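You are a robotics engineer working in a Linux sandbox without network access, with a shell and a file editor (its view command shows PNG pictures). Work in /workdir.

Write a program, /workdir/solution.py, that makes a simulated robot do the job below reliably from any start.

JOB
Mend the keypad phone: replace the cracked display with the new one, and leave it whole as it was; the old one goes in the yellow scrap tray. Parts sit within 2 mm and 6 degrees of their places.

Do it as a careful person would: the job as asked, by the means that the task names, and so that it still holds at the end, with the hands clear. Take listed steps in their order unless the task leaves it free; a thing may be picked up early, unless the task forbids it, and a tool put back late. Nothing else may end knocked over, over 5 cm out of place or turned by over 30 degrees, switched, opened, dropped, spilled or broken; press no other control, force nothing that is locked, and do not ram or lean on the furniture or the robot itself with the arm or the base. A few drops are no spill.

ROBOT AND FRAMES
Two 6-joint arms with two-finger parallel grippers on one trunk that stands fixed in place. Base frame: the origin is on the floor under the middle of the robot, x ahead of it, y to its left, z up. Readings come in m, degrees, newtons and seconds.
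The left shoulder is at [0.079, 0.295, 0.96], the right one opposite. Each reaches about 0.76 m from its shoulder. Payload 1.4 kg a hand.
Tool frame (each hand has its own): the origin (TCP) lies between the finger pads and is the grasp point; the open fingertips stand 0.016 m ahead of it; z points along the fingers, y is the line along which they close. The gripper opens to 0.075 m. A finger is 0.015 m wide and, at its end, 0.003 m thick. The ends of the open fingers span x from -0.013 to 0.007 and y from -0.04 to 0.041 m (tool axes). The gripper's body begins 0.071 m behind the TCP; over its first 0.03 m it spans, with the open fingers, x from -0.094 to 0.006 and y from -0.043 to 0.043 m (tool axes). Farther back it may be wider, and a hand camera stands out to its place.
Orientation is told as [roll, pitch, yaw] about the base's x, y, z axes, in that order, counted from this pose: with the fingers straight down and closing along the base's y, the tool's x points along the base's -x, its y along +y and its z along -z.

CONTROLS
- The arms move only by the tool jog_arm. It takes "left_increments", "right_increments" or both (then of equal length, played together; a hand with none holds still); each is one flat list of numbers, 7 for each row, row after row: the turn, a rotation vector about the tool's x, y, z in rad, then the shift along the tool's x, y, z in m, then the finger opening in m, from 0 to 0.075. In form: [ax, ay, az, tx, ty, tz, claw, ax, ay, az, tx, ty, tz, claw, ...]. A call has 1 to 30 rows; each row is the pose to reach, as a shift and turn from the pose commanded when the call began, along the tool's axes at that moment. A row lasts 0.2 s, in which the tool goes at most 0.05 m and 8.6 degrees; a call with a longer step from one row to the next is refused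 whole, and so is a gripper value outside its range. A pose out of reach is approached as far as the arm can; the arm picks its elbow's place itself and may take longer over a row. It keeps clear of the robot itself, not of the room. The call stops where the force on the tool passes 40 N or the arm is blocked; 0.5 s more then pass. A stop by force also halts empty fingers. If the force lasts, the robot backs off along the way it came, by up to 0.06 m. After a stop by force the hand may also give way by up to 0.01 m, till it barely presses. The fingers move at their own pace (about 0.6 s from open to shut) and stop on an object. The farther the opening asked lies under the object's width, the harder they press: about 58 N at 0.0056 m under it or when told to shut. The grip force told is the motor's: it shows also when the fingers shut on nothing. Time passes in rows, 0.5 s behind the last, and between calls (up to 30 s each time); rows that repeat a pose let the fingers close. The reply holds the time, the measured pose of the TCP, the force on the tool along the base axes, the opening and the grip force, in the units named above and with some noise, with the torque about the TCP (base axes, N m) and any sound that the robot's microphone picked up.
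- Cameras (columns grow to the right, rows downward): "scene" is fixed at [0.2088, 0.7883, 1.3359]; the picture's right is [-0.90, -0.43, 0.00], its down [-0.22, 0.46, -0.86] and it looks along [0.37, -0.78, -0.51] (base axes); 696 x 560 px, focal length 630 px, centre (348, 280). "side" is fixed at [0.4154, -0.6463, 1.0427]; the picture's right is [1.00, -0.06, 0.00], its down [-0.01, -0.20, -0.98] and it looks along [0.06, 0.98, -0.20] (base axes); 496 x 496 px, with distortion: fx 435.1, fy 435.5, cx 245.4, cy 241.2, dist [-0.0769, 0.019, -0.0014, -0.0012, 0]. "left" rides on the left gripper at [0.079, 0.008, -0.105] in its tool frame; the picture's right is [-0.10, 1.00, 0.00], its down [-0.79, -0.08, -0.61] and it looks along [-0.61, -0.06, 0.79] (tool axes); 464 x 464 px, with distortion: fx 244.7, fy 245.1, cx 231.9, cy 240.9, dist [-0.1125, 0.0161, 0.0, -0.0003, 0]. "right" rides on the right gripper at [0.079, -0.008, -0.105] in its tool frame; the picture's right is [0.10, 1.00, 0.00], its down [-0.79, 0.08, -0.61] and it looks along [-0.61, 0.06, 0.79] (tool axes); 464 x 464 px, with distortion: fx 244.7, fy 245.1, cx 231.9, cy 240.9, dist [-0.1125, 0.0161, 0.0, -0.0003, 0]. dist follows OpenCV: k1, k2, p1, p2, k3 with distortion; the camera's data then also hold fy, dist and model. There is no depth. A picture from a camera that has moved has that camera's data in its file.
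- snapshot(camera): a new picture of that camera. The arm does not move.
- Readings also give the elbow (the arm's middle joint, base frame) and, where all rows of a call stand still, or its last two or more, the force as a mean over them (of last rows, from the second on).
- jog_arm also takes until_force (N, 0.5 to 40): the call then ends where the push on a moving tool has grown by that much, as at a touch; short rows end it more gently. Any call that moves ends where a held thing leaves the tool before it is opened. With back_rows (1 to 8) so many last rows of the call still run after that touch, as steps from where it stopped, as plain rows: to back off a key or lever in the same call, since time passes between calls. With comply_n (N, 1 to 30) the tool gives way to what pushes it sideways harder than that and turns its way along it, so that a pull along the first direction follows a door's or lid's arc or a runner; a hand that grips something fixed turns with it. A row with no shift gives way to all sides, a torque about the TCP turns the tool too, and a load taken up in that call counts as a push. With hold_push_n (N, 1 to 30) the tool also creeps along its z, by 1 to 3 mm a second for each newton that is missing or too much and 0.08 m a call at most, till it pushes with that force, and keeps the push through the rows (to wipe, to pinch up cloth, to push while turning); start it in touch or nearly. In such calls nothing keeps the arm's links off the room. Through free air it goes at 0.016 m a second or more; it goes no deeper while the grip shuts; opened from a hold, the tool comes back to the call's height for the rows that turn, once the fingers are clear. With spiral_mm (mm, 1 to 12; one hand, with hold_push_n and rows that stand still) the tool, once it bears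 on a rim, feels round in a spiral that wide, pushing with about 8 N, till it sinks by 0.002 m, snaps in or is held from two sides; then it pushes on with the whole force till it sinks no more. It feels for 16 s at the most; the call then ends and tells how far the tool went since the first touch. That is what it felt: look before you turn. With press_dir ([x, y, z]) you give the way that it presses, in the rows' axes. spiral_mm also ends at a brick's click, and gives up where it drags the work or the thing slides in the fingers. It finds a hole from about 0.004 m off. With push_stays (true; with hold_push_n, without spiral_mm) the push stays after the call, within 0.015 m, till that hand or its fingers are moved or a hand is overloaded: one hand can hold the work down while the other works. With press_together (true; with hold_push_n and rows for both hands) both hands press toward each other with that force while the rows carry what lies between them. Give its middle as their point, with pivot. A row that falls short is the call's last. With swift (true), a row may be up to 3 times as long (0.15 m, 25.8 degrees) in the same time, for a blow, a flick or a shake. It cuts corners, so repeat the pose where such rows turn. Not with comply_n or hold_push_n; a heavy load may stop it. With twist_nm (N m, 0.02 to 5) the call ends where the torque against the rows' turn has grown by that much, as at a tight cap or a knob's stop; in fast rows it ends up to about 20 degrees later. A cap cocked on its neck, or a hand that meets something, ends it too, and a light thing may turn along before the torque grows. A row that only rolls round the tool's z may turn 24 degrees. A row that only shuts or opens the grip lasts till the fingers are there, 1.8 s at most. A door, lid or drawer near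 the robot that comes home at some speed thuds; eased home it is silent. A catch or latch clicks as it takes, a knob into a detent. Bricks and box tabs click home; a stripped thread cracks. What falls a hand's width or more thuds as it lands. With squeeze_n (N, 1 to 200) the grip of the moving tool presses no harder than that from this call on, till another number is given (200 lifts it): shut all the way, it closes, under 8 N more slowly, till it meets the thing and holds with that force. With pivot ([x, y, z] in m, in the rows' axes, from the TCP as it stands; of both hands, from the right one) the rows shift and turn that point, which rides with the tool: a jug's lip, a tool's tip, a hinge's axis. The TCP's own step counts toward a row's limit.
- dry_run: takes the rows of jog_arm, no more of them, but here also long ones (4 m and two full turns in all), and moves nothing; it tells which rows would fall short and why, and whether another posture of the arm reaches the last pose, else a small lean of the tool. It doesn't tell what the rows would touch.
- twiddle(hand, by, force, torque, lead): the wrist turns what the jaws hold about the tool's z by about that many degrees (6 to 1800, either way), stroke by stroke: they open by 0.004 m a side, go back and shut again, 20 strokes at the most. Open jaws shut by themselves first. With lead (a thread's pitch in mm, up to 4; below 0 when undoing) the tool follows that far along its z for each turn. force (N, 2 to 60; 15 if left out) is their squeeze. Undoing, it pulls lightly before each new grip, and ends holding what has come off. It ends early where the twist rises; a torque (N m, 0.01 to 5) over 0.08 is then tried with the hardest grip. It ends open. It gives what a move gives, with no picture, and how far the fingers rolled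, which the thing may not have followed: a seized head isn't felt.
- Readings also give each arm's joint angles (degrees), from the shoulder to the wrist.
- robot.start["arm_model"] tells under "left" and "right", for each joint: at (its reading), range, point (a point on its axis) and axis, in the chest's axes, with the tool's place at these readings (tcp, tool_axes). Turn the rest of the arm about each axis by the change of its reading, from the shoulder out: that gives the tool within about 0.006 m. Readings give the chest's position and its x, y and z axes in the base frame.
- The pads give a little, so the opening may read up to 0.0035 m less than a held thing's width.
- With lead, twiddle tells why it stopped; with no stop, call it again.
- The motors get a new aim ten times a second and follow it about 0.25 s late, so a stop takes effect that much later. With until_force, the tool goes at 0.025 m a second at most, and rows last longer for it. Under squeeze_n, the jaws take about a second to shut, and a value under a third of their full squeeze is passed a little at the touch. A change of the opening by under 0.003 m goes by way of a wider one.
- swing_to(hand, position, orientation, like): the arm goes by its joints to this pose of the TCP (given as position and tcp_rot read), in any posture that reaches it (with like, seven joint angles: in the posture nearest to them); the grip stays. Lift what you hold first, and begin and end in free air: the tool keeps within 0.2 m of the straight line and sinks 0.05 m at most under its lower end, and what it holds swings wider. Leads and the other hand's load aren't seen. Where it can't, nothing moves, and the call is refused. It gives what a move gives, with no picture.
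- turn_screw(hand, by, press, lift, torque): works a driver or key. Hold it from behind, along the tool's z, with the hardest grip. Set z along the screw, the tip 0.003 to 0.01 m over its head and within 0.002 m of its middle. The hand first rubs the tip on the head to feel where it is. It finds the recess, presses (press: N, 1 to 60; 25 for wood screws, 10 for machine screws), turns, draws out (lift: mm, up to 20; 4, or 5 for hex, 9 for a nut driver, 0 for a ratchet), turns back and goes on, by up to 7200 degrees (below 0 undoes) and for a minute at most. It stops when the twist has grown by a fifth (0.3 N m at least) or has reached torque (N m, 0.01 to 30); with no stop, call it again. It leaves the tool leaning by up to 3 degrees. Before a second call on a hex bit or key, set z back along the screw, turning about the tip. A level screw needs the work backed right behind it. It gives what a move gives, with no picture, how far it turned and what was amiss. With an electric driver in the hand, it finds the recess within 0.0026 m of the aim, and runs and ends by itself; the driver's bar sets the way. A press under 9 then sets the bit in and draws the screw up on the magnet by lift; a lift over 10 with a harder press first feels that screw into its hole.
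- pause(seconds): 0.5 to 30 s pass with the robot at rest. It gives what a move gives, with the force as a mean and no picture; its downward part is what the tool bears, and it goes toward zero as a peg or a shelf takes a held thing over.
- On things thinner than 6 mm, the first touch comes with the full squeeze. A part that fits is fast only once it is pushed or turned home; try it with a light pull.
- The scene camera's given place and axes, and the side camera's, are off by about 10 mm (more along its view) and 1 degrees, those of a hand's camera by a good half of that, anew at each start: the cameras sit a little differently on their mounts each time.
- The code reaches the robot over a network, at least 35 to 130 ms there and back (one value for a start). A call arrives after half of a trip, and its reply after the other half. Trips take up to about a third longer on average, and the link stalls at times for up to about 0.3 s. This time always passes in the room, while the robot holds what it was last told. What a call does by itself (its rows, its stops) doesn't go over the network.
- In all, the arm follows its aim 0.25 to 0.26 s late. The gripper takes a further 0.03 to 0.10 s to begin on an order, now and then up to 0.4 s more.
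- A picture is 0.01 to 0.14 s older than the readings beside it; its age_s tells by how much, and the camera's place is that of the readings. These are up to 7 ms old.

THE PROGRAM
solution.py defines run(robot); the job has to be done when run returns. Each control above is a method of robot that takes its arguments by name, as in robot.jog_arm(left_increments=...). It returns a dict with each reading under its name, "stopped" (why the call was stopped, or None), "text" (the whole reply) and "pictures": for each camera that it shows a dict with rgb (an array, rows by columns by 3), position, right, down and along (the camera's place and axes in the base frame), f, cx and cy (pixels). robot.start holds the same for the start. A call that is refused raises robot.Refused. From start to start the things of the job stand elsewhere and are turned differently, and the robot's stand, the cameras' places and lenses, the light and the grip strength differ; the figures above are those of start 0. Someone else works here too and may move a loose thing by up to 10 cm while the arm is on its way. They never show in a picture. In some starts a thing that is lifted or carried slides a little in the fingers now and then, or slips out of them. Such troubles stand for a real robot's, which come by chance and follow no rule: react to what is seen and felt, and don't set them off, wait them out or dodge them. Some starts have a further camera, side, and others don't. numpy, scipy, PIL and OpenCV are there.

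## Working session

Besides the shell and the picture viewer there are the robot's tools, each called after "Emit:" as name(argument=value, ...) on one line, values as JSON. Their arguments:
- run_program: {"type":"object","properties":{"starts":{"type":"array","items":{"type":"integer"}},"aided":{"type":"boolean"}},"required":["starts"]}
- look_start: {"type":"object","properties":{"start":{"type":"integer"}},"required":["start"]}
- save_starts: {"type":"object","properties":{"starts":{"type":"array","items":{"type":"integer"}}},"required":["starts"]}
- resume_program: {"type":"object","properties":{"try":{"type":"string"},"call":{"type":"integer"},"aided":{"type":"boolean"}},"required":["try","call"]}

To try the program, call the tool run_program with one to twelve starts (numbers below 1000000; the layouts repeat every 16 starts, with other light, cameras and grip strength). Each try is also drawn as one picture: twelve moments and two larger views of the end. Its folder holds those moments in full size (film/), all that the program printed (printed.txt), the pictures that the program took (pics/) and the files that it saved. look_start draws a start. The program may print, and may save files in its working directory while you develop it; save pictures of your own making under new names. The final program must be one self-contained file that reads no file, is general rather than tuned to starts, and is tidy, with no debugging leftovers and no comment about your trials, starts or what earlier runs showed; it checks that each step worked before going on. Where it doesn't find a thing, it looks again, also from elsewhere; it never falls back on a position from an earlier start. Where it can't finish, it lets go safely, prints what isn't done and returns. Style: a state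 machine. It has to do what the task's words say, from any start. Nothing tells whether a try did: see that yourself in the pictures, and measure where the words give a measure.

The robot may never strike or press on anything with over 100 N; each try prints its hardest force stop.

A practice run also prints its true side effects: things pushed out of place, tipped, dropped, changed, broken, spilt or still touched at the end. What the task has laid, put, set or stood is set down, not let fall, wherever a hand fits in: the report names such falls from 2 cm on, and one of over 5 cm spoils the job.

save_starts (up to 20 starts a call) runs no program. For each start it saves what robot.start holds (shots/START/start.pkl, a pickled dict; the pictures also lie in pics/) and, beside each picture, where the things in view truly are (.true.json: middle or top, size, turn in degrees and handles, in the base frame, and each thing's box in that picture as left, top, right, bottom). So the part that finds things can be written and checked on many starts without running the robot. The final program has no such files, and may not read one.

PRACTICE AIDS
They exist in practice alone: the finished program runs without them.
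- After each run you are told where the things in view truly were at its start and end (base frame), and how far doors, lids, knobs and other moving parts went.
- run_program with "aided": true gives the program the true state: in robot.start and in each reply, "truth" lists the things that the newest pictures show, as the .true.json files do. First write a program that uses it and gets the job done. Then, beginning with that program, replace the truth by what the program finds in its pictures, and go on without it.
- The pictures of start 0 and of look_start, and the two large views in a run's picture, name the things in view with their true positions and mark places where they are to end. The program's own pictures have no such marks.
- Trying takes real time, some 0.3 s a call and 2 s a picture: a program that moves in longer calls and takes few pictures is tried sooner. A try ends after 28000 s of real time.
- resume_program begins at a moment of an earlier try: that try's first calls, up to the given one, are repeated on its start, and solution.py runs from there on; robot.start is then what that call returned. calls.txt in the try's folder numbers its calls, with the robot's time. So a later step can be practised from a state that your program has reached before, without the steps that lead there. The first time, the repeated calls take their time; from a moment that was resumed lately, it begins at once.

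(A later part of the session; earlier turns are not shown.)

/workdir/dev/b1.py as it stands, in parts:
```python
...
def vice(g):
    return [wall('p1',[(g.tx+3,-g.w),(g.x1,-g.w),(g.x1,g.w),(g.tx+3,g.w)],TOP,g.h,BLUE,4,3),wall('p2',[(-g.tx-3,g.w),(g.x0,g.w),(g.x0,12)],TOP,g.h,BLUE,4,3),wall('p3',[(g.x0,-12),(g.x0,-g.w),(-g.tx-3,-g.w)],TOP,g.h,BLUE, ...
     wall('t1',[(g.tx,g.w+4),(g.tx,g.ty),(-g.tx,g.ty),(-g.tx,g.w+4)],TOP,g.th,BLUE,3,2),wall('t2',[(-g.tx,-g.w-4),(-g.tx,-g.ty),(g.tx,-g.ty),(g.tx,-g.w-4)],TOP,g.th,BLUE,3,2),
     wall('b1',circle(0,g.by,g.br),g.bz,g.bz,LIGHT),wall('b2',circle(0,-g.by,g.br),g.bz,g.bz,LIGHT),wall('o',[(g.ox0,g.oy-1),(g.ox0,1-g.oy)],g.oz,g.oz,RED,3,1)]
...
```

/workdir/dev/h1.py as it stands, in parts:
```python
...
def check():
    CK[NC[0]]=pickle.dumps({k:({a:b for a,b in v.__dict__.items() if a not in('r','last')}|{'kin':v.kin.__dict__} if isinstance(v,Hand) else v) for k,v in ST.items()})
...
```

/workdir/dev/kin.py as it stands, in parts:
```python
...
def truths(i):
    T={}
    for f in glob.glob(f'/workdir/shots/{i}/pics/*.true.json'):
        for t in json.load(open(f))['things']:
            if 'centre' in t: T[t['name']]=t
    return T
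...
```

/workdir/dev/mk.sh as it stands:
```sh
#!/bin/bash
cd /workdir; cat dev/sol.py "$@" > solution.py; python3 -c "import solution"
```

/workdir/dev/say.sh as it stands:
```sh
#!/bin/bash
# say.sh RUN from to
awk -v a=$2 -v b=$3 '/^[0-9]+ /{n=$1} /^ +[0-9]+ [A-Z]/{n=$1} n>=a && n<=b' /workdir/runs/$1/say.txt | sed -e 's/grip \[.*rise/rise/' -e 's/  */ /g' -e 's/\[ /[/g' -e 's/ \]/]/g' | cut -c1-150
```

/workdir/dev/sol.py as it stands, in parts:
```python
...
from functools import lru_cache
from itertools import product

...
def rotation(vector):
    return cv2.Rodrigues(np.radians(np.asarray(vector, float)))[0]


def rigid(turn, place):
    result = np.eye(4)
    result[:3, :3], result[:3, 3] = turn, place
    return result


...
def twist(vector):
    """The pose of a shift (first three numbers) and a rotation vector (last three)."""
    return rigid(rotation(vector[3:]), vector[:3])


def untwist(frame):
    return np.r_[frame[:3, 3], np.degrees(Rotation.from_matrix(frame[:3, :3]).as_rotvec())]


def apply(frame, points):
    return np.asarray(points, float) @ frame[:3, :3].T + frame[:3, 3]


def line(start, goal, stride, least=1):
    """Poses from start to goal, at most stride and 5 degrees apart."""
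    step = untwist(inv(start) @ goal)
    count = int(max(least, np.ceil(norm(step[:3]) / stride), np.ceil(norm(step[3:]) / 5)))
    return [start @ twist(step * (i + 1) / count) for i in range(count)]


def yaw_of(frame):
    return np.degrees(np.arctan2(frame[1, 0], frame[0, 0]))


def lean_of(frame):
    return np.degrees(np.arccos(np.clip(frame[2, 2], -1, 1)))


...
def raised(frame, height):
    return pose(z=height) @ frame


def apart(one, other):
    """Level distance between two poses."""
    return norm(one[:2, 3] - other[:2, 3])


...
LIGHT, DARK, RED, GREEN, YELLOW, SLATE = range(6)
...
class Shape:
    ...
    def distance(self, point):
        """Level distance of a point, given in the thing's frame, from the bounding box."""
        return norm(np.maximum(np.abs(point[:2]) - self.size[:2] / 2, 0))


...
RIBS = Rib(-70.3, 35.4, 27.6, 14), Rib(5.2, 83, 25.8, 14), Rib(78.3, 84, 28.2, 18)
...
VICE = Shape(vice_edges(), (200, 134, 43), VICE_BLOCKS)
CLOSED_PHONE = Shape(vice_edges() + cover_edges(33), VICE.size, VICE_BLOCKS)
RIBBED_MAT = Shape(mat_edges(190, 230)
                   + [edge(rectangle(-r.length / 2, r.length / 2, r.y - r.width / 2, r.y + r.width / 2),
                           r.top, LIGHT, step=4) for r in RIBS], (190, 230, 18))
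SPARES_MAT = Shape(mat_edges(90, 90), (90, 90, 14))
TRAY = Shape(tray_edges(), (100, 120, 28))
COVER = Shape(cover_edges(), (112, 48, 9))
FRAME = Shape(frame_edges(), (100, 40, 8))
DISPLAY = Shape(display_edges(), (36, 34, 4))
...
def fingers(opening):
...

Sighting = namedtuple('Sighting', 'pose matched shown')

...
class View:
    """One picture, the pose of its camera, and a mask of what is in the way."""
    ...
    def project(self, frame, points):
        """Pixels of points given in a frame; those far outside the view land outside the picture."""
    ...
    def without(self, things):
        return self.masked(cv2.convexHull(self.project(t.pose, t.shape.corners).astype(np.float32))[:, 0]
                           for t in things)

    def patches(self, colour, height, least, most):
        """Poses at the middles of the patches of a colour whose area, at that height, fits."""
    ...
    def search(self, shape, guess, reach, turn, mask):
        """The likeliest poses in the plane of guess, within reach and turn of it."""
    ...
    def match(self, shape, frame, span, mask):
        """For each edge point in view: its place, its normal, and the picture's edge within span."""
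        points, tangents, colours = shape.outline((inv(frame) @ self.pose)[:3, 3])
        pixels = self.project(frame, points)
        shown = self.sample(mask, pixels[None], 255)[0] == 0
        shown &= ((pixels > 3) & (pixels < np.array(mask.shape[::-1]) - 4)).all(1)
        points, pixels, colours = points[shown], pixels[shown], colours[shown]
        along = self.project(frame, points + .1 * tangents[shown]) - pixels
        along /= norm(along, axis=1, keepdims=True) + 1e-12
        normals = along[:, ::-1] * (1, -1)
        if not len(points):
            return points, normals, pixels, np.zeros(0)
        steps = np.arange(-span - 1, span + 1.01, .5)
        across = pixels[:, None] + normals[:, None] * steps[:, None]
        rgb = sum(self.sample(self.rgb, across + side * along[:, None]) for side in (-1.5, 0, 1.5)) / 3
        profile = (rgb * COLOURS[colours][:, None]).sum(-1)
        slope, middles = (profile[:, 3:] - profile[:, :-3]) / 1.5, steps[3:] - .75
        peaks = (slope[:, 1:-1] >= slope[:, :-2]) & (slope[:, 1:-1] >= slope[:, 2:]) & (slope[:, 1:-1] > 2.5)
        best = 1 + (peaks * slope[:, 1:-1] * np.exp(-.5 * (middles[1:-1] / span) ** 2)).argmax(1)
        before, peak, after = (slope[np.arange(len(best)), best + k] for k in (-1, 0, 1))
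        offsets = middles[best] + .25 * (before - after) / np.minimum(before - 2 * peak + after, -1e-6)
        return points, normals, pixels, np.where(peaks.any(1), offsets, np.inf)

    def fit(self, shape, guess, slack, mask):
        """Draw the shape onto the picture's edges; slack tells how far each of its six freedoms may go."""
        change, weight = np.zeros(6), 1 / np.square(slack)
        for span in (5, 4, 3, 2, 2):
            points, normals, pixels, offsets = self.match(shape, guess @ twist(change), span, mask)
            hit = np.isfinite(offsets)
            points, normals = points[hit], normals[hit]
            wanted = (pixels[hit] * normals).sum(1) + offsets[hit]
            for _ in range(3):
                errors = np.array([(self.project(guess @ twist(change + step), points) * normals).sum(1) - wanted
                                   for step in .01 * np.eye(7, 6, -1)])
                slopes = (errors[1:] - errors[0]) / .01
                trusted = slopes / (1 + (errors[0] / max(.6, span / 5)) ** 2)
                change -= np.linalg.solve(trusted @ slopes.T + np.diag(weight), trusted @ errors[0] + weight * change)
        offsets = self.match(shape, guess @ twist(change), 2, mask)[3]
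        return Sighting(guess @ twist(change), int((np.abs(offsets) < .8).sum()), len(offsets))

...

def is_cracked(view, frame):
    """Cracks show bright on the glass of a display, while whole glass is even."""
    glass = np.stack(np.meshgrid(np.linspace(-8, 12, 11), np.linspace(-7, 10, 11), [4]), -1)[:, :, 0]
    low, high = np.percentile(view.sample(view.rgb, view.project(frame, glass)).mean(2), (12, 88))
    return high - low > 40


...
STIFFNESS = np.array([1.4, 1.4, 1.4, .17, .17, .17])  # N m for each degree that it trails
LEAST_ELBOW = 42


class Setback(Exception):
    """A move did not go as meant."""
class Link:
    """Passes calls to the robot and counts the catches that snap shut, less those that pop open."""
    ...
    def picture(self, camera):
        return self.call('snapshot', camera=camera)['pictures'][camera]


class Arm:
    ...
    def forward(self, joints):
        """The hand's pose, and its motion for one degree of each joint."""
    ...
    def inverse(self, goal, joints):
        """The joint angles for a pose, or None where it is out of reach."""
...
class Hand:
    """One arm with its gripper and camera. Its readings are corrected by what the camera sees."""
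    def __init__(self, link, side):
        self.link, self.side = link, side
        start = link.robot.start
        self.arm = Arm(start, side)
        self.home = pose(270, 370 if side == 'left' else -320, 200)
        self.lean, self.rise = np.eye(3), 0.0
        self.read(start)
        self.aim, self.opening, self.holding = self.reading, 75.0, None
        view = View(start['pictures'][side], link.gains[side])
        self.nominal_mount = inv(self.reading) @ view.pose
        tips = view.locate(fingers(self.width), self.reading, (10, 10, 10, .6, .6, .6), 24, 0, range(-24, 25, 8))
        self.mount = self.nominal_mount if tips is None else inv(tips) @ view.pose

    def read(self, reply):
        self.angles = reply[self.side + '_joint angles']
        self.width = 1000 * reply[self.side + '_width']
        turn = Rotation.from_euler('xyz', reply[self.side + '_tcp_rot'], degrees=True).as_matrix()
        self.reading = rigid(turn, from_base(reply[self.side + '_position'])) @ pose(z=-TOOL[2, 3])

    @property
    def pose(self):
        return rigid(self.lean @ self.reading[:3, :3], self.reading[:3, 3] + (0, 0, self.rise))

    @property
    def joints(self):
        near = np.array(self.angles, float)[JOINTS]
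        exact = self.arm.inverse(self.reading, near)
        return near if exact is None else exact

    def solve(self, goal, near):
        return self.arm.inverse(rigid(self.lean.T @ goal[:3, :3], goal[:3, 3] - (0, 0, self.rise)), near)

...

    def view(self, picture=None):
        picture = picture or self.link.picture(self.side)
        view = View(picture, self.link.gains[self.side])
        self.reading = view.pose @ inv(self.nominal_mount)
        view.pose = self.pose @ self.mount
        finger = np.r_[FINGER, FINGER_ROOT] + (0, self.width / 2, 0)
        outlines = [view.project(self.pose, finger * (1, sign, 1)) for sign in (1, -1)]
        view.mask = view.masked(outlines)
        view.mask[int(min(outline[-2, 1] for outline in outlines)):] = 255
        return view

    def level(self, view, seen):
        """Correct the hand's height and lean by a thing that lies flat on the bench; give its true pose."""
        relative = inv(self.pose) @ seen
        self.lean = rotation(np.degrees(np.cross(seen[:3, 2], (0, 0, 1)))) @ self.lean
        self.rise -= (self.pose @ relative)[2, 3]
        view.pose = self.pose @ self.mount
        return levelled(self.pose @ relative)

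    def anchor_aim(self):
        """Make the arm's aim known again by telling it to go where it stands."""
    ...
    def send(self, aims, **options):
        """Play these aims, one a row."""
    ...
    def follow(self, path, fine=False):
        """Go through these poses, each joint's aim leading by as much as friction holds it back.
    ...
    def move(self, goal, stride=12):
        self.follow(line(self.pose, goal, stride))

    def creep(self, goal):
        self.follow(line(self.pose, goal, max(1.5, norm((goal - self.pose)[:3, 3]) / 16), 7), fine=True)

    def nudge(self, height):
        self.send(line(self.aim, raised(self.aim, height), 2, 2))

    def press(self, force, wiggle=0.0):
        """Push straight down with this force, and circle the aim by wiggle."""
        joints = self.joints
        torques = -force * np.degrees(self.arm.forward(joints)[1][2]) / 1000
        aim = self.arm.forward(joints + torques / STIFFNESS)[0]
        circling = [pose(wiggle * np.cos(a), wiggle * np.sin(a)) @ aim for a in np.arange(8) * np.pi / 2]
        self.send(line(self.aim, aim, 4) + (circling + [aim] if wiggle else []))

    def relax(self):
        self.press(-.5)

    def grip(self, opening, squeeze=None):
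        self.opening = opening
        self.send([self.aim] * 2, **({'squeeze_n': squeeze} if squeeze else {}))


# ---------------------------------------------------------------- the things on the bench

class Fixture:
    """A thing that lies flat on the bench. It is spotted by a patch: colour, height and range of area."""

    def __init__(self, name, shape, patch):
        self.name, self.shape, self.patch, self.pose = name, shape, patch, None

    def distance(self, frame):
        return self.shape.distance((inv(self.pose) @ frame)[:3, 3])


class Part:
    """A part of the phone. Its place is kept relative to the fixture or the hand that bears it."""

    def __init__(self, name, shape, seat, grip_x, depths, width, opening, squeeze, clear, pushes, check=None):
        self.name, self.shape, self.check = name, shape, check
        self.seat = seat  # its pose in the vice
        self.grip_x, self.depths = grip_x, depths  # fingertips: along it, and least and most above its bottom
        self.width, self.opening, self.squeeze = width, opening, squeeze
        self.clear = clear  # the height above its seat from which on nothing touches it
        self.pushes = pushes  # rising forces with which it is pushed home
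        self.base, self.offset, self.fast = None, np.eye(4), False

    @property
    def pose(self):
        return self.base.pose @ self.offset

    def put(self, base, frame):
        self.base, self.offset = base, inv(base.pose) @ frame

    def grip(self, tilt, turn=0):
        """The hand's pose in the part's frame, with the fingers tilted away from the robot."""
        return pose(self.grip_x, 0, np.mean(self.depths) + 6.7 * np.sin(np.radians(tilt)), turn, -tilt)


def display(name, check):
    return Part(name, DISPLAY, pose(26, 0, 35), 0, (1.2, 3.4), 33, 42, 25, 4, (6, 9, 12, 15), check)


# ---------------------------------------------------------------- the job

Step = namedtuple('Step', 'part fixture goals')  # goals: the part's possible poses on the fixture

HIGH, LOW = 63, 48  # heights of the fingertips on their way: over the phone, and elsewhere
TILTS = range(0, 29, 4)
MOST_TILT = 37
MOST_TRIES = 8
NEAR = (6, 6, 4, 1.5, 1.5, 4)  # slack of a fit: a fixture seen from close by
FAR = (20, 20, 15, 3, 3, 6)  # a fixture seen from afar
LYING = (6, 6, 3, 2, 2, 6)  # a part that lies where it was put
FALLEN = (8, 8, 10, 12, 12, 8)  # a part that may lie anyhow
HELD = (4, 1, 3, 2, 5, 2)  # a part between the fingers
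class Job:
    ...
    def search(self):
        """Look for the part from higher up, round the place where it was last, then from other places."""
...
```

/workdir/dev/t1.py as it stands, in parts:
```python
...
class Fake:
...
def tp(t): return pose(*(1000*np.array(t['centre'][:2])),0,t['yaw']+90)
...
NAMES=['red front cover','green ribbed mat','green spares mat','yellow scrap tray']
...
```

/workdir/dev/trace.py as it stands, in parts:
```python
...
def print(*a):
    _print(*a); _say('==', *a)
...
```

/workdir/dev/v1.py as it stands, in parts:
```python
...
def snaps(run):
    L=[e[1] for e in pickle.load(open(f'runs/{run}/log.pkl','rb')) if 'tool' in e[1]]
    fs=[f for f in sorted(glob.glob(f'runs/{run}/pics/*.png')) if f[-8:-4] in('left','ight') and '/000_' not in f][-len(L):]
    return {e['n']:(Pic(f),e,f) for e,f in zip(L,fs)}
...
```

```bash
cd /workdir; dev/say.sh 023_start2 91 100; echo; n=$(grep -m1 -n 'snap' runs/023_start13/say.txt | awk '{print $3}'); dev/say.sh 023_start13 $((n-3)) $((n+5)); echo;  n=$(grep -m1 -n 'snap' runs/022_start1/say.txt | awk '{print $3}'); dev/say.sh 022_start1 $((n-2)) $((n+4))
```

```text
 91 DISPLAY reach 0 OK 57/62 d [-0.1 -0. -0.2 0.5 0.9 -0.1] 0.0
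 held [-1. 0.3 1.3 -0.3 0.5 1.3]
 91 VICE reach 0 OK 137/147 d [-0. -1.7 -0.1 -0. 0.1 -0.1] 0.0
 seat error [0.8 2.2 3.7 0.5 0.7 -0.]
92 l seat.move t 139.4 [413.1 95.3 55. 0.5 1.6 4.1] err [-1.5 1.9 -1.3] lag [-3.5 2.7 -6.9] F [0.7, -0.2, -2.6] w 32.9 el 80
93 l seat.creep t 142.3 [414. 91.2 40. -0.3 0.3 3.9] err [0.3 0.8 -0.3] lag [2.3 -0.2 5.2] F [0.5, -0.1, 1.0] w 32.9 el 83
 94 DISPLAY reach 0 OK 57/62 d [-0.2 0. 0.3 0.2 0.2 0.1] 0.0
 held [-0.8 0.3 1. -0.5 0.3 1.2]
 94 VICE reach 0 OK 138/147 d [-0. -0.4 0.4 -0.1 0.1 0.] 0.0
 seat error [0.1 0.2 3.5 0.3 -0.1 0.]
== push_home new display
 seat error [0.1 0.2 3.5 0.3 -0.1 0.]
 !! 95 jog_arm ['heard: snap'] None
95 l push_home.press t 145.5 [414.6 92. 36.3 -0.2 0.3 3.9] lag [4.9 -4.5 11.9] F [0.1, -0.9, 3.7] w 32.9 el 83
96 l relax.press t 146.9 [414.4 91.4 37.2 -0.4 0.4 3.8] lag [-0.5 -0.2 -0.4] F [-1.1, 0.7, -1.1] w 32.9 el 83
 !! 97 jog_arm ['heard: pop'] None
97 l let_go.grip t 147.9 [414.5 91.3 37.6 -0.4 0.4 3.9] lag [-0.4 -0.3 0.] F [-1.9, 1.0, 0.6] w 42.1 el 83
98 l let_go.move t 149.7 [413.3 91.8 60.3 -0.2 0.7 3.8] err [-1.2 0.6 -2.7] lag [-3. 1.4 -8.3] F [-0.7, 0.3, -1.1] w 42.1 el 81
== inspect new display
 99 VICE reach 0 OK 147/159 d [0.6 1.1 0.8 0. -0.6 -0.] 0.0
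 99 DISPLAY reach 0 OK 117/118 d [-0.4 -0.5 -0.3 -0. 0.2 1.] 0.0
 hand in part [-1.3 0.2 23.2 -0.3 1.1 0.2] rise -2.2 lean [1.2 2.7 0.1]
 seat error [-0.2 0.1 0.8 0.1 0.2 0.8]
== advance new display
== plan display frame
== approach display frame
100 l approach.travel t 153.0 [369.7 350.3 55. -0.6 0.4 -22.1] err [2.1 -0.4 -1.] lag [0.7 -1.6 -2.7] F [3.2, 0.3, -1.3] w 53.2 el 112

 96 DISPLAY reach 0 OK 47/62 d [0.1 0. 0.1 -0.4 -1. 0.2] 0.0
 held [-1.2 -0.2 3.7 0.3 -10.5 -0.]
 96 VICE reach 25 OK 149/153 d [-0.2 -1.2 -0.3 -0.5 0.2 0.] 0.2
== seat new display
97 r seat.creep t 146.7 [465.1 0. 43.3 0.6 -11. 2.] err [0.1 0.8 0.6] lag [1.6 1.9 7.2] F [0.3, 0.8, 2.3] w 32.8 el 49
 98 DISPLAY reach 0 OK 62/63 d [-0.4 -0. 0.1 0.3 1.2 -0.2] 0.0
 held [-0.9 -0.1 3.5 -0. -11.7 0.3]
 98 VICE reach 0 OK 147/149 d [0.1 0.1 -0.2 0.1 -0.1 -0.1] 0.0
 seat error [-0.2 0.8 4.6 0.5 0.9 0.1]
== push_home new display
 seat error [-0.2 0.8 4.6 0.5 0.9 0.1]
 !! 99 jog_arm ['heard: snap'] None
99 r push_home.press t 150.2 [464.3 -0.7 38.9 0.2 -10.7 2.1] lag [8.8 6.6 17.6] F [-3.1, -2.8, 3.2] w 32.8 el 50
 !! 100 jog_arm ['heard: pop'] None
100 r relax.press t 152.0 [465.4 -1.6 39.5 0.3 -10.7 1.9] lag [0.3 -1.5 -1.2] F [-7.8, -6.1, 0.1] w 32.8 el 50
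101 r let_go.grip t 153.9 [465.1 -1.3 40.5 0.3 -10.8 1.9] lag [-0. -1.2 -0.2] F [0.8, 0.3, 0.0] w 41.9 el 49
102 r let_go.move t 155.5 [462.2 -3.6 58.3 -0.1 -10.2 2.] err [-2.9 -2.2 -4.7] lag [-4.1 -3.2 -11.3] F [-0.8, -0.3, -1.2] w 41.9 el 47
== inspect new display
 103 VICE reach 0 OK 145/146 d [0.9 -0.2 0.9 0. -0. -0.1] 0.1
 103 DISPLAY reach 0 OK 118/118 d [-0.9 0.8 1.2 0.2 -0.9 0.2] 0.0
 hand in part [-3.6 -2.2 20.1 -0.6 -10.3 0.3] rise -1.6 lean [1.5 -0.5 0.]
 seat error [-0.9 -0.2 2.2 0.5 0.1 0.2]
== plan new display
== approach new display
104 r approach.travel t 156.7 [466. -1.5 69. 0.5 -11.9 1.5] err [-0.2 -0.5 -2.] lag [-1.3 -1.7 -5.6] F [6.5, 5.1, 0.0] w 41.9 el 48

133 l seat.creep t 188.9 [516.4 201.3 39.8 -0.1 -4.3 2.] err [0.1 -0.7 -2.5] lag [-1.6 -0.3 -5.6] F [6.4, -1.2, -0.7] w 33.0 el 54
 134 DISPLAY reach 0 OK 51/67 d [0. 0. -0. -0. 0.1 -0.] 0.0
 held [-0.4 0.1 3.3 0.2 -4.2 0.4]
 134 VICE reach 0 OK 133/145 d [-0.2 -1.1 0.5 0.1 -0.1 -0.1] 0.0
 seat error [0.9 0.6 0.9 -0.3 -0. -0.1]
== push_home new display
 seat error [0.9 0.6 0.9 -0.3 -0. -0.1]
 !! 135 jog_arm ['heard: snap'] None
135 l push_home.press t 192.9 [515.8 201. 36.1 -0.2 -4.5 2.] lag [5.8 -2.1 15.8] F [-2.4, 0.8, 4.0] w 33.0 el 55
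136 l relax.press t 194.4 [515.9 200.6 36.5 -0.2 -4.4 2.] lag [-0.3 -0.3 -1.2] F [-2.2, 0.9, 0.2] w 33.0 el 55
137 l let_go.grip t 195.6 [516.1 200.5 36.6 -0.2 -4.5 2.] lag [-0.2 -0.4 -1.1] F [-0.4, -0.7, -0.5] w 42.2 el 55
138 l let_go.move t 197.4 [513.6 201. 60.4 -0.1 -3.8 2.] err [-2.5 0.6 -2.6] lag [-4. 0.8 -8.8] F [1.8, 0.0, -1.5] w 42.2 el 52
== inspect new display
 139 VICE reach 0 OK 145/158 d [0.2 -0.2 0.4 -0.3 -0.6 0.] 0.1
 139 DISPLAY reach 0 OK 108/118 d [-0.2 -0.1 0.2 0.3 0. 0.1] 0.0
 hand in part [-2.4 0.5 26.1 0.4 -3.2 0.3] rise -1.3 lean [-1. -0.9 0.]
 seat error [0.6 -0.3 -1.6 -0.1 -0.1 0.]
== plan new display
== approach new display
```

```bash
cd /workdir; cat > dev/gs.py <<'EOF'
"""grasp statistics from say.txt"""
import sys,re,numpy as np
from collections import defaultdict
R=defaultdict(list)
num=lambda s:[float(x) for x in re.findall(r'-?\d+\.?\d*',s)]
for run in sys.argv[1:]:
    L=open(f'{run}/say.txt').read().splitlines();part=None
    for i,l in enumerate(L):
        if l.startswith('== grasp'):part=l[9:]
        if 'grasp.grip' in l:
            w=float(re.search(r' w (\S+)',l)[1])
            nxt=next((m for m in L[i+1:i+9] if 'hand in part' in m or m.startswith('==') or 'grasp.grip' in m),'')
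            if 'hand in part' not in nxt:continue
            a=num(nxt);res=next(m for m in L[i+1:] if m.startswith('=='))
            R[part].append((a[2]-6.7*np.sin(np.radians(-a[10])),w,a[10],'lift' in res,a[0]-a[6],a[1]))
for k,v in R.items():
    print(k,len(v),'depth mean %.1f sd %.1f'%(np.mean([x[0] for x in v]),np.std([x[0] for x in v])),'dx %.1f sd %.1f'%(np.mean([x[4] for x in v]),np.std([x[4] for x in v])),'ok',sum(x[3] for x in v))
    print('   ',' '.join(f"{d:.1f}/{w:.1f}{'' if ok else '*'}" for d,w,t,ok,_,_ in sorted(v)))
EOF
python3 dev/gs.py runs/022* runs/023*; grep -c '== grasp' runs/022*/say.txt runs/023*/say.txt | awk -F: '{s+=$2} END{print s}'
```

```text
cover 21 depth mean 2.4 sd 1.2 dx -0.2 sd 1.3 ok 14
    0.3/47.0* 0.6/47.1* 0.8/47.9* 1.1/47.3* 1.2/47.6* 1.2/46.9* 1.5/47.3* 2.2/47.0 2.2/47.1 2.3/46.7 2.3/47.4 2.4/47.5 2.5/47.2 2.6/47.4 2.9/47.1 3.0/47.6 4.0/47.1 4.0/47.4 4.1/47.3 4.1/47.3 4.2/47.2
display frame 20 depth mean 1.5 sd 1.3 dx 0.4 sd 1.5 ok 14
    -1.0/45.8* -0.5/43.9* -0.4/44.2* -0.1/43.8* 0.2/39.3* 0.9/39.0* 1.1/39.4 1.4/39.0 1.4/40.6 1.6/39.0 1.6/39.1 1.7/39.1 2.2/39.1 2.3/39.1 2.3/39.2 2.4/38.9 2.9/39.2 3.2/39.0 3.3/39.2 3.7/39.2
cracked display 7 depth mean 2.3 sd 0.7 dx -0.3 sd 1.3 ok 7
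    1.4/33.0 1.6/32.9 1.7/32.9 2.1/33.2 2.8/33.1 3.2/33.3 3.3/32.8
new display 15 depth mean 2.3 sd 1.8 dx -0.9 sd 0.9 ok 8
    -0.5/33.0* -0.2/33.4* 0.6/32.9* 0.9/33.1* 1.3/32.9 1.6/33.2 2.4/32.8 2.4/33.0 2.5/33.0 2.6/32.9 2.8/32.9 2.9/33.0 4.6/21.3* 4.9/21.6* 6.3/20.7*
70
```

```bash
cd /workdir; cp dev/sol.py dev/sol_v2.py; python3 - <<'EOF'
import re
s=open('dev/sol.py').read()
def rep(a,b,n=1):
    global s
    assert s.count(a)==n,(a,s.count(a))
    s=s.replace(a,b)
rep("from itertools import product","from itertools import chain, product")
rep("Sighting = namedtuple('Sighting', 'pose matched shown')",
    "Sighting = namedtuple('Sighting', 'pose matched shown even')  # even: no side of the thing is missing")
rep('''        """For each edge point in view: its place, its normal, and the picture's edge within span."""''',
    '''        """For each edge point in view: its place, side, normal and pixel, and the picture's edge within span."""''')
rep('''        points, pixels, colours = points[shown], pixels[shown], colours[shown]
        along = self.project(frame, points + .1 * tangents[shown]) - pixels
''','''        points, tangents, pixels, colours = points[shown], tangents[shown], pixels[shown], colours[shown]
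        sides = np.round(np.arctan2(tangents[:, 1], tangents[:, 0]) * 2 / np.pi) % 4
        along = self.project(frame, points + .1 * tangents) - pixels
''')
rep("            return points, normals, pixels, np.zeros(0)","            return points, sides, normals, pixels, np.zeros(0)")
rep("        return points, normals, pixels, np.where(peaks","        return points, sides, normals, pixels, np.where(peaks")
rep("            points, normals, pixels, offsets = self.match(","            points, _, normals, pixels, offsets = self.match(")
a=s.index("        offsets = self.match(shape, guess @ twist(change), 2, mask)[3]");b=s.index("def is_cracked")
s=s[:a]+'''        _, sides, _, _, offsets = self.match(shape, guess @ twist(change), 2, mask)
        hit = np.abs(offsets) < .8
        even = all(side.size < 8 or side.mean() > .3 for side in (hit[sides == k] for k in range(4)))
        return Sighting(guess @ twist(change), int(hit.sum()), hit.size, even)

    def locate(self, shape, guess, slack, reach, turn, heights=(0,), mask=None, check=None, share=.2, sure=.85):
        """The pose of the shape near guess, or None where not even that share of its edges is found.

        The search goes from height to height, and ends once the share sure of the edges in view fits."""
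        mask = self.mask if mask is None else mask
        searches = (self.search(shape, guess @ pose(z=z), reach, turn, mask) for z in heights)
        good = []
        for starts in chain([[guess]], searches):
            good += [s for s in (self.fit(shape, start, slack, mask) for start in starts)
                     if s.even and s.matched > max(.6 * s.shown, share * len(shape.edges))
                     and (check is None or check(self, s.pose))]
            good.sort(key=lambda s: s.shown - 3 * s.matched)
            if good and good[0].matched > sure * good[0].shown:
                break
        return good[0].pose if good else None


'''+s[b:]
rep("LEAST_ELBOW = 42\n","")
rep('''        tips = view.locate(fingers(self.width), self.reading, (10, 10, 10, .6, .6, .6), 24, 0, range(-24, 25, 8))
''','''        slack, heights = (10, 10, 10, .6, .6, .6), range(-24, 25, 8)
        tips = view.locate(fingers(self.width), self.reading, slack, 24, 0, heights, sure=1)
''')
rep("        self.lean, self.rise = np.eye(3), 0.0\n","        self.lean, self.rise = np.eye(3), 0.0  # corrections; the lean turns with the arm about its shoulder\n")
rep('''    @property
    def pose(self):
        return rigid(self.lean @ self.reading[:3, :3], self.reading[:3, 3] + (0, 0, self.rise))
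''','''    def bearing(self, frame):
        """The turn about the vertical with which the arm points at a pose."""
        x, y = frame[:2, 3] - self.arm.points[0, :2]
        return rotation([0, 0, np.degrees(np.arctan2(y, x))])

    def corrected(self, frame, lean, rise):
        bearing = self.bearing(frame)
        return rigid(bearing @ lean @ bearing.T @ frame[:3, :3], frame[:3, 3] + (0, 0, rise))

    @property
    def pose(self):
        return self.corrected(self.reading, self.lean, self.rise)
''')
a=s.index("        return self.arm.inverse(rigid(self.lean.T @ goal");b=s.index("    def view(self, picture=None)")
s=s[:a]+'''        return self.arm.inverse(self.corrected(goal, self.lean.T, -self.rise), near)

    def reaches(self, goal, easily=True):
        """Whether the hand gets there with its elbow bent, its joints off their stops and its camera clear."""
        elbow, spare, lean = (52, 8, 33) if easily else (32, 3, 38)
        joints = self.solve(goal, self.arm.zero) if lean_of(goal) < lean else None
        return joints is not None and joints[2] > elbow and np.abs(joints - self.arm.limits).min() > spare

'''+s[b:]
rep('''        relative = inv(self.pose) @ seen
        self.lean = rotation(np.degrees(np.cross(seen[:3, 2], (0, 0, 1)))) @ self.lean
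''','''        relative, upward = inv(self.pose) @ seen, self.bearing(self.pose).T @ seen[:3, 2]
        self.lean = rotation(np.degrees(np.cross(upward, (0, 0, 1)))) @ self.lean
''')
rep('''    def relax(self):
        self.press(-.5)
''','''    def relax(self):
        self.press(-.5)

    def touch_down(self):
        """Sink with a light push until something bears the hand."""
        for _ in range(20):
            height = self.pose[2, 3]
            self.press(5)
            if self.pose[2, 3] > height - 1.5:
                return
''')
a=s.index("class Part:");
s=s[:a]+'''class Part:
    """A part of the phone. Its place is kept relative to the fixture or the hand that bears it."""

    def __init__(self, name, shape, seat, grip_x, depths, width, opening, squeeze, clear, check=None):
        self.name, self.shape, self.check = name, shape, check
        self.seat = seat  # its pose in the vice
        self.grip_x = grip_x  # where along it the fingers take it
        self.least, self.depth, self.most = depths  # heights of the fingertips above its bottom
        self.width, self.opening, self.squeeze = width, opening, squeeze
        self.clear = clear  # the height above its seat from which on nothing touches it
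        self.base, self.offset, self.fast = None, np.eye(4), False

    @property
    def pose(self):
        return self.base.pose @ self.offset

    def put(self, base, frame):
        self.base, self.offset, self.fast = base, inv(base.pose) @ frame, False

    def fasten(self, vice):
        self.base, self.offset, self.fast = vice, self.seat, True

    def grip(self, tilt, turn):
        """The hand's pose in the part's frame, with the fingers tilted forward."""
        return pose(self.grip_x, 0, self.depth + 6.7 * np.sin(np.radians(tilt)), turn, -tilt)


# ---------------------------------------------------------------- the job

Step = namedtuple('Step', 'part fixture goals')  # goals: the part's possible poses on the fixture
Choice = namedtuple('Choice', 'tilt hand grip')

HIGH, LOW = 63, 48  # heights of the fingertips on their way: over the phone, and elsewhere
TILTS = range(0, 29, 4)
PUSHES = (6, 9, 12)  # rising forces with which a part is pushed home
MOST_TRIES = 14  # for each step
NEAR = (6, 6, 4, 1.5, 1.5, 4)  # slack of a fit: a fixture seen from close by
FAR = (20, 20, 15, 3, 3, 6)  # a fixture seen from afar
LYING = (6, 6, 3, 2, 2, 6)  # a part that lies where it was put
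PINCHED = (3, 4, .7, .5, .7, 4)  # a part that still lies there, with the fingers shut on it
FALLEN = (8, 8, 10, 12, 12, 8)  # a part that may lie anyhow
HELD = (4, 1, 3, 1, 5, 2)  # a part between the fingers


class Job:
    """The state machine. Each state is a method that returns the next state, or None at the end."""

    def __init__(self, robot):
        self.link = Link(robot)
        self.hands = [Hand(self.link, 'left'), Hand(self.link, 'right')]
        self.hand = self.hands[0]
        self.vice = Fixture('phone', CLOSED_PHONE, (RED, 40, 1500, 11000))
        self.mat = Fixture('ribbed mat', RIBBED_MAT, (GREEN, 2, 12000, 60000))
        self.spares = Fixture('spares mat', SPARES_MAT, (GREEN, 2, 2500, 11000))
        self.tray = Fixture('scrap tray', TRAY, (YELLOW, 14, 3000, 24000))
        self.fixtures = [self.vice, self.mat, self.spares, self.tray]
        self.cover = Part('cover', COVER, pose(0, 0, 33), 0, (.8, 4.4, 6.3), 47.3, 66, 45, 11)
        self.frame = Part('display frame', FRAME, pose(0, 0, 35), 18, (0, 3.2, 4.2), 39.1, 53, 35, 6)
        self.old = Part('cracked display', DISPLAY, pose(26, 0, 35), 0, (-3, 1.8, 3.4), 33, 43, 25, 4, is_cracked)
        self.new = Part('new display', DISPLAY, pose(26, 0, 35), 0, (.2, 2.3, 3.4), 33, 43, 25, 4, is_whole)
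        self.parts = [self.cover, self.frame, self.old, self.new]
        self.steps = [Step(self.cover, self.mat, lambda: [self.mat.pose @ pose(0, RIBS[2].y, 10.5)]),
                      Step(self.frame, self.mat, lambda: [self.mat.pose @ pose(0, RIBS[1].y, 13.6)]),
                      Step(self.old, self.tray, self.tray_goals)]
        self.steps += [Step(part, self.vice, lambda part=part: [self.vice.pose @ part.seat])
                       for part in (self.new, self.frame, self.cover)]
        self.tries = 0
        self.grip = None  # the hand's planned pose in the frame of the part
        self.stopover = None  # a free place on the bench, where one grip cannot do the whole way

    def run(self):
        state = self.survey
        while state:
            print(state.__name__, self.part.name if self.steps else '')
            try:
                state = state()
            except (Setback, self.link.robot.Refused) as setback:
                print(setback)
                self.tries += 1
                state = None if state == self.finish else self.recover if self.tries < MOST_TRIES else self.finish
        for step in self.steps:
            print(f'Not done: the {step.part.name} is not put in its place on the {step.fixture.name}.')

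    @property
    def part(self):
        return self.steps[0].part

    # ---- seeing

    def placed_parts(self):
        return [part for part in self.parts if part.base]

    def nearest_fixture(self, frame):
        return min(self.fixtures, key=lambda fixture: fixture.distance(frame))

    def spot(self, view, fixture):
        """Look for a fixture all over the picture."""
        mask = view.without([self.hand.holding] if self.hand.holding else [])
        for guess in view.patches(*fixture.patch):
            seen = view.locate(fixture.shape, guess, FAR, fixture.shape.radius / 2, 90, mask=mask, share=.4, sure=1)
            if seen is not None:
                eye, ray = view.pose[:3, 3], (seen - view.pose)[:3, 3]
                fixture.pose = pose(*(eye - ray * eye[2] / ray[2]), yaw_of(seen))
                return True
        return False

    def fixed_views(self):
        for camera in ('scene', 'side'):
            if camera in self.link.gains:
                yield View(self.link.picture(camera), self.link.gains[camera])

    def wide_views(self):
        """Views of the whole bench, each from another place."""
        yield from self.fixed_views()
        for y in (150, 330, -30, -200):
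            outlook = pose(370, y, 180)
            hands = [self.hand] if self.hand.holding else self.hands
            hand = next((hand for hand in hands if hand.reaches(outlook)), None)
            if hand:
                self.use(hand)
                self.travel(outlook)
                yield hand.view()

    def look(self, widely=False):
        """Take a picture with the working hand, and find the held part and the nearest fixture in it."""
        hand = self.hand
        view = hand.view()
        if hand.holding:
            self.see_held(view, hand.holding)
        fixture = self.nearest_fixture(hand.pose)
        mask = view.without(self.placed_parts())
        for area in ((35, 10, (0, 7, -7, 14, -14)), (120, 35, (0, 10, -10))) if widely else ((8, 3, (0, 5, -5)),):
            seen = view.locate(fixture.shape, fixture.pose, NEAR, *area, mask=mask)
            if seen is not None:
                fixture.pose = hand.level(view, seen)
                return view, fixture
        return view, None

    def see_held(self, view, part):
        seen = view.locate(part.shape, part.pose, HELD, 15, 4, (0, -3, 3))
        if seen is None:
            print(f'the {part.name} is not made out between the fingers')
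        else:
            part.put(self.hand, seen)

    def see_part(self, view, slack=LYING, reach=6, turn=4, heights=(0,), guess=None):
        part = self.part
        guess = part.pose if guess is None else guess
        seen = view.locate(part.shape, guess, slack, reach, turn, heights, check=part.check)
        if seen is not None and not (part.fast and np.abs(apply(seen - part.pose, part.shape.corners)).max() < 4):
            part.put(self.nearest_fixture(seen), seen)
        return seen is not None

    # ---- moving

    def clearance(self, frame):
        return HIGH if self.vice.pose is None or self.vice.distance(frame) < 45 else LOW

    def above(self, frame):
        return raised(frame, max(22, self.clearance(frame) - frame[2, 3]))

    def travel(self, goal):
        """Rise clear, then go to goal on a low way that passes over everything."""
        hand = self.hand
        lack = self.clearance(hand.pose) - hand.pose[2, 3]
        if lack > 6:
            hand.move(raised(hand.pose, lack))
        hand.follow([raised(p, max(0, self.clearance(p) - p[2, 3])) for p in line(hand.pose, goal, 22)])

    def withdraw(self):
        hand = self.hand
        if apart(hand.pose, hand.home) > 30:
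            hand.move(raised(hand.pose, max(0, HIGH - hand.pose[2, 3])))
            self.travel(hand.home)

    def use(self, hand):
        if hand is not self.hand:
            self.withdraw()
            self.hand = hand

    def release(self):
        """Note that the hand no longer bears its part."""
        part, self.hand.holding = self.hand.holding, None
        part.put(self.nearest_fixture(part.pose), part.pose)

    def let_go(self):
        """Open under a light push, since the least pull may undo a catch."""
        hand, part = self.hand, self.hand.holding
        hand.press(4)
        self.release()
        hand.grip(part.opening)
        hand.relax()
        hand.move(self.above(hand.pose), 5)

    # ---- planning

    def tray_goals(self):
        """Poses just over the tray's floor that face a shoulder, nose up where the reach calls for it."""
        return [rigid(hand.bearing(self.tray.pose), self.tray.pose[:3, 3])
                @ pose(-12, 0, 6 + 18 * np.sin(np.radians(pitch)), 0, -pitch)
                for pitch, hand in product(range(0, 37, 4), self.hands)]

    def free_places(self):
        """Poses on the bare bench beside the vice, where the part and the fingers have room."""
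        room = self.part.shape.radius + 22
        others = [part for part in self.placed_parts() if part is not self.part]
        spots = [self.vice.pose @ pose(x, y) for x in range(-160, 21, 30) for y in range(-330, 331, 30)]
        spots = [spot for spot in spots if self.nearest_fixture(spot).distance(spot) > room
                 and all(apart(spot, other.pose) > room + other.shape.radius for other in others)]
        middle = (self.part.pose + self.steps[0].fixture.pose) / 2
        spots.sort(key=lambda spot: apart(spot, middle))
        return [spot @ pose(yaw=yaw) for yaw in (0, 60, -60) for spot in spots[:12]]

    def workable(self, hand, frame, easily=True):
        return hand.reaches(frame, easily) and hand.reaches(self.above(frame), easily)

    def choose_grip(self, source, goals, easily):
        """The least tilted hand and grip that can take the part at source and bring it to a goal."""
        hands = sorted(self.hands, key=lambda hand: hand is not self.hand)
        for tilt, hand, turn in product(TILTS, hands, (0, 180)):
            grip = self.part.grip(tilt, turn)
            if self.workable(hand, source @ grip, easily) and any(
                    self.workable(hand, goal @ grip, easily) for goal in goals):
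                return Choice(tilt, hand, grip)
        return None

    def choose_way(self, source, goals, easily):
        """A grip for the whole way, else the best one for the way to a stopover, and that place."""
        choice = self.choose_grip(source, goals, easily)
        if choice:
            return choice, None
        ways = []
        for place in self.free_places():
            first = self.choose_grip(source, [place], easily)
            second = first and self.choose_grip(place, goals, easily)
            if second:
                ways.append((first.tilt + second.tilt, first, place))
        return min(ways, key=lambda way: way[0])[1:] if ways else None

    def goal(self):
        """Where the held part is to go, or None if this hand cannot bring it there."""
        goals = self.steps[0].goals() if self.stopover is None else [self.stopover]
        return next((goal for easily in (True, False) for goal in goals
                     if self.workable(self.hand, goal @ inv(self.part.offset), easily)), None)

    # ---- states

    def survey(self):
        pictures = self.link.robot.start['pictures']
        views = [hand.view(pictures[hand.side]) for hand in self.hands]
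        views.append(View(pictures['scene'], self.link.gains['scene']))
        for hand in self.hands:
            hand.anchor_aim()
        self.hand = self.hands[1]
        self.use(self.hands[0])
        missing = [f for f in self.fixtures if not any(self.spot(view, f) for view in views)]
        for view in self.wide_views() if missing else ():
            missing = [f for f in missing if not self.spot(view, f)]
            if not missing:
                break
        if missing:
            print('Not found:', ', '.join(f.name for f in missing))
            return self.finish
        self.vice.shape = VICE
        for part in (self.cover, self.frame, self.old):
            part.fasten(self.vice)
        square = pose(*self.spares.pose[:2, 3], 14, (yaw_of(self.spares.pose) + 45) % 90 - 45)
        self.new.put(self.spares, square)
        return self.plan

    def plan(self):
        self.tries += 1
        if self.tries > MOST_TRIES:
            return self.finish
        source, goals = self.part.pose, self.steps[0].goals()
        way = self.choose_way(source, goals, True) or self.choose_way(source, goals, False)
        if not way:
            print(f'No hand reaches the {self.part.name} and its place.')
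            return self.finish
        (_, hand, self.grip), self.stopover = way
        self.use(hand)
        return self.approach

    def approach(self):
        part = self.part
        expected = part.pose
        self.hand.opening = part.opening
        self.travel(raised(self.above(expected @ self.grip), 8))
        if not self.see_part(self.look(widely=True)[0], LYING, 25, 10, (0, 5, -5)):
            return self.search
        moved = untwist(inv(expected) @ part.pose)
        return self.plan if norm(moved[:3]) > 30 or norm(moved[3:]) > 12 else self.grasp

    def grip_error(self):
        return (inv(self.part.pose) @ self.hand.pose - self.grip)[:3, 3]

    def grasp(self):
        hand, part = self.hand, self.part
        for height in (12, 1.5):
            hand.creep(part.pose @ raised(self.grip, height))
            if not self.see_part(self.look()[0]):
                return self.search
        if (np.abs(self.grip_error()) > (5, 3.5, 7)).any():
            return self.plan
        for _ in range(3):
            if self.grip_error()[2] > .5:
                hand.nudge(-self.grip_error()[2])
        hand.relax()
        hand.grip(part.width - 12, part.squeeze)
        if (abs(hand.width - part.width) < 1 and self.see_part(self.look()[0], PINCHED)
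                and part.least < part.depth + self.grip_error()[2] < part.most):
            return self.lift
        hand.grip(part.opening)
        return self.plan

    def lift(self):
        """Draw the part straight up, out of its catches if it has any."""
        hand, part = self.hand, self.part
        start, stride = hand.pose, 2 if part.fast else 3
        part.put(hand, part.pose)
        hand.holding = part
        hand.move(raised(start, 24), stride)
        for _ in range(4):
            if hand.pose[2, 3] > start[2, 3] + 10:
                return self.carry
            hand.nudge(10)
        self.let_go()
        return self.plan

    def carry(self):
        hand, part, fixture = self.hand, self.part, self.steps[0].fixture
        for _ in range(4):
            goal = self.goal()
            if goal is None:
                break
            self.travel(self.above(goal @ inv(part.offset)))
            view, found = self.look(widely=True)
            if self.stopover is not None:
                return self.set_down
            if found is not fixture:
                if not (self.spot(view, fixture) or any(self.spot(v, fixture) for v in self.wide_views())):
                    break
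            elif self.goal() is not None and apart(self.goal(), part.pose) < 20:
                return self.seat if fixture is self.vice else self.set_down
        self.tries += 1
        self.stopover = next((p for p in self.free_places() if self.workable(hand, p @ inv(part.offset))), None)
        return self.carry if self.stopover is not None and self.tries < MOST_TRIES else self.finish

    def set_down(self):
        hand, part, fixture = self.hand, self.part, self.steps[0].fixture
        for height in (12, 0):
            goal = self.goal()
            if goal is None:
                raise Setback(f'the place for the {part.name} is out of reach')
            hand.creep(raised(goal, height) @ inv(part.offset))
            if height and self.look()[1] is not fixture and self.stopover is None:
                raise Setback(f'the {fixture.name} is not where it was')
        hand.touch_down()
        self.let_go()
        view, _ = self.look(widely=True)
        if not (self.see_part(view, LYING, 20, 15, (0, -5)) or self.see_part(view, FALLEN, 40, 30, (0, -8))):
            return self.search
        return self.advance if self.arrived() else self.plan

    def arrived(self):
        """Whether the part lies on the mat or in the tray, as this step asks."""
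        fixture, place = self.steps[0].fixture, self.part.pose
        inside = (np.abs((inv(fixture.pose) @ place)[:2, 3]) < fixture.shape.size[:2] / 2 - 10).all()
        return fixture is not self.vice and inside and place[2, 3] < 22

    def seat_error(self):
        return untwist(inv(self.vice.pose @ self.part.seat) @ self.part.pose)

    def seat(self):
        """Bring the part just over its seat, square and centred."""
        hand, part = self.hand, self.part
        lead = np.zeros(2)
        for _ in range(5):
            hand.creep(self.vice.pose @ part.seat @ pose(*lead, part.clear) @ inv(part.offset))
            found = self.look()[1]
            error = self.seat_error()
            if found is self.vice and norm(error[:2]) < 1.4 and abs(error[5]) < 1.5:
                return self.push_home
            lead = np.clip(lead - .4 * error[:2], -2, 2)
            hand.move(raised(hand.pose, part.clear + 16 - error[2]), 4)
        raise Setback(f'the {part.name} does not line up with its seat')

    def push_home(self):
        """Push until the catch snaps. Where it does not, the fingertips may be in the way: grip anew."""
        hand, part = self.hand, self.part
        if self.seat_error()[2] > 5:
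            hand.creep(self.vice.pose @ part.seat @ inv(part.offset))
        for force in PUSHES:
            hand.press(force, 2)
            if self.link.catches > 0 or self.seat_error()[2] > 3:
                break
        if self.link.catches <= 0:
            hand.relax()
            self.look()
            error = self.seat_error()
            if norm(error[:2]) > 1.5 or error[2] > 2:
                raise Setback(f'the {part.name} catches on its way down')
        self.let_go()
        return self.inspect

    def inspect(self):
        """The part is fast if its catch was heard to snap and not to pop since, and it lies in its seat."""
        view, found = self.look(widely=True)
        if found is not self.vice or not self.see_part(view):
            return self.search
        if self.link.catches <= 0 or (np.abs(self.seat_error()) > (2, 2, 3.5, 4, 4, 4)).any():
            return self.plan
        self.part.fasten(self.vice)
        return self.advance

    def advance(self):
        self.steps.pop(0)
        self.tries, self.link.catches, self.stopover = 0, 0, None
        return self.plan if self.steps else self.finish

    def recover(self):
        """After a setback: go on if the part is still held, else look where it is."""
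        if not self.part.base:
            return self.survey
        if self.hand.holding and self.hand.still_holds():
            return self.carry
        if self.hand.holding:
            self.release()
        return self.search

    def search(self):
        """Look for the part from higher up, round the place where it was last, then from other places."""
        part = self.part
        last = pose(*part.pose[:2, 3], 0, yaw_of(part.pose))
        for x, y in ((0, 0), (0, 110), (0, -110), (-90, 0), (70, 0)):
            centre = pose(x, y) @ last
            outlooks = [pose(centre[0, 3] - back, centre[1, 3], 110, 0, -tilt)
                        for back, tilt in ((0, 0), (30, 10), (60, 20), (110, 25))]
            choices = [(h, o) for o in outlooks for h in (self.hand, *self.hands) if h.reaches(o)]
            if not choices:
                continue
            self.use(choices[0][0])
            self.travel(choices[0][1])
            self.hand.grip(75)
            if self.see_part(self.look(widely=True)[0], FALLEN, 120, 180, (0, 13, 26, 38), centre):
                return self.advance if self.arrived() else self.plan
        print(f'The {part.name} is not to be found.')
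        return self.finish

    def finish(self):
        """Put down what is still held and take the hand away."""
        if self.hand.holding:
            self.hand.touch_down()
            self.let_go()
        self.withdraw()
        return None


def run(robot):
    Job(robot).run()
'''
rep('''    def grip(self, opening, squeeze=None):
        self.opening = opening
        self.send([self.aim] * 2, **({'squeeze_n': squeeze} if squeeze else {}))
''','''    def grip(self, opening, squeeze=None):
        self.opening = opening
        self.send([self.aim] * 2, **({'squeeze_n': squeeze} if squeeze else {}))

    def still_holds(self):
        """Shut the fingers again, since a stop may have halted them, and see whether they meet the part."""
        try:
            self.grip(self.opening)
        except Setback:
            return False
        return True
''')
open('dev/sol.py','w').write(s)
EOF
grep -n "match(" dev/*.py | grep -v "sol" | cut -c1-120; cat > dev/t3.py <<'EOF'
"""offline: what the planner chooses in each layout"""
from t1 import *
for i in (range(16) if len(sys.argv)<2 else map(int,sys.argv[1:])):
    J=Job(Fake(i));T=truths(i);t=time.time()
    for f,n in zip(J.fixtures,NAMES):f.pose=tp(T[n])
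    for p in(J.cover,J.frame,J.old):p.fasten(J.vice)
    J.new.put(J.spares,J.spares.pose@pose(z=14));o=[]
    while J.steps:
        g=J.steps[0].goals();w=J.choose_way(J.part.pose,g,True);tag=''
        if not w:w=J.choose_way(J.part.pose,g,False);tag='!'
        c,J.stopover=w;J.hand=c.hand
        J.part.base,J.part.offset=c.hand,inv(c.grip);G=J.goal()
        tag+=f'{c.hand.side[0]}{c.tilt}'+('T' if c.grip[0,0]<0 else '')+(f'>{G[:2,3].round()}' if J.stopover is not None else f'/{lean_of(G@c.grip):.0f}' if J.steps[0].fixture is J.tray else '')
        o.append(tag);J.part.put(J.nearest_fixture(G),G)
        if J.stopover is None:J.steps.pop(0)
    print(i,*o,round(time.time()-t,1))
EOF
python3 dev/t3.py
```

```text
dev/ov.py:9:        P,n,px,off=v.match(shape,T,2,mk[0] if mk else v.mask);allp.append(px)
dev/q1.py:8:        pts,nor,pix,off=v.match(sh,e['pose'],2,v.mask);hit=np.abs(off)<.8
0 l24 l20 l16>[380.  80.] r0/28 l16 l20 l24 96.9
1 l0 l4 l4/20 l4 l4 l0 0.7
2 l0 l0 l0/20 l0 l0 l0 0.5
3 l0 l0 l0/20 l0 l0 l0 0.5
4 l12 l16 l16>[330. -10.] r0/8 l24 l16 l12 31.3
5 l20 l16 l28>[ 390. -170.] r0/24 l12 l16 l20 30.0
6 l0 l0 l0/12 l0 l0 l0 0.2
7 l0 l0 l0/24 l4 l0 l0 0.7
8 l4 l0 l0/20 l0 l0 l4 0.6
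9 l0 l4 l16>[450. -30.] r0/24 l8 l4 l0 32.9
10 l0 l4 l8/28 l8 l4 l0 1.0
11 l4 l8 l8/28 l8 l8 l4 1.6
12 l0 l0 l0/20 l0 l0 l0 0.5
13 l8 l12 r12/12 r12 l12 l8 1.6
14 l0 l4 l4/20 l4 l4 l0 0.7
15 l0 l0 l0/12 l0 l0 l0 0.3
```

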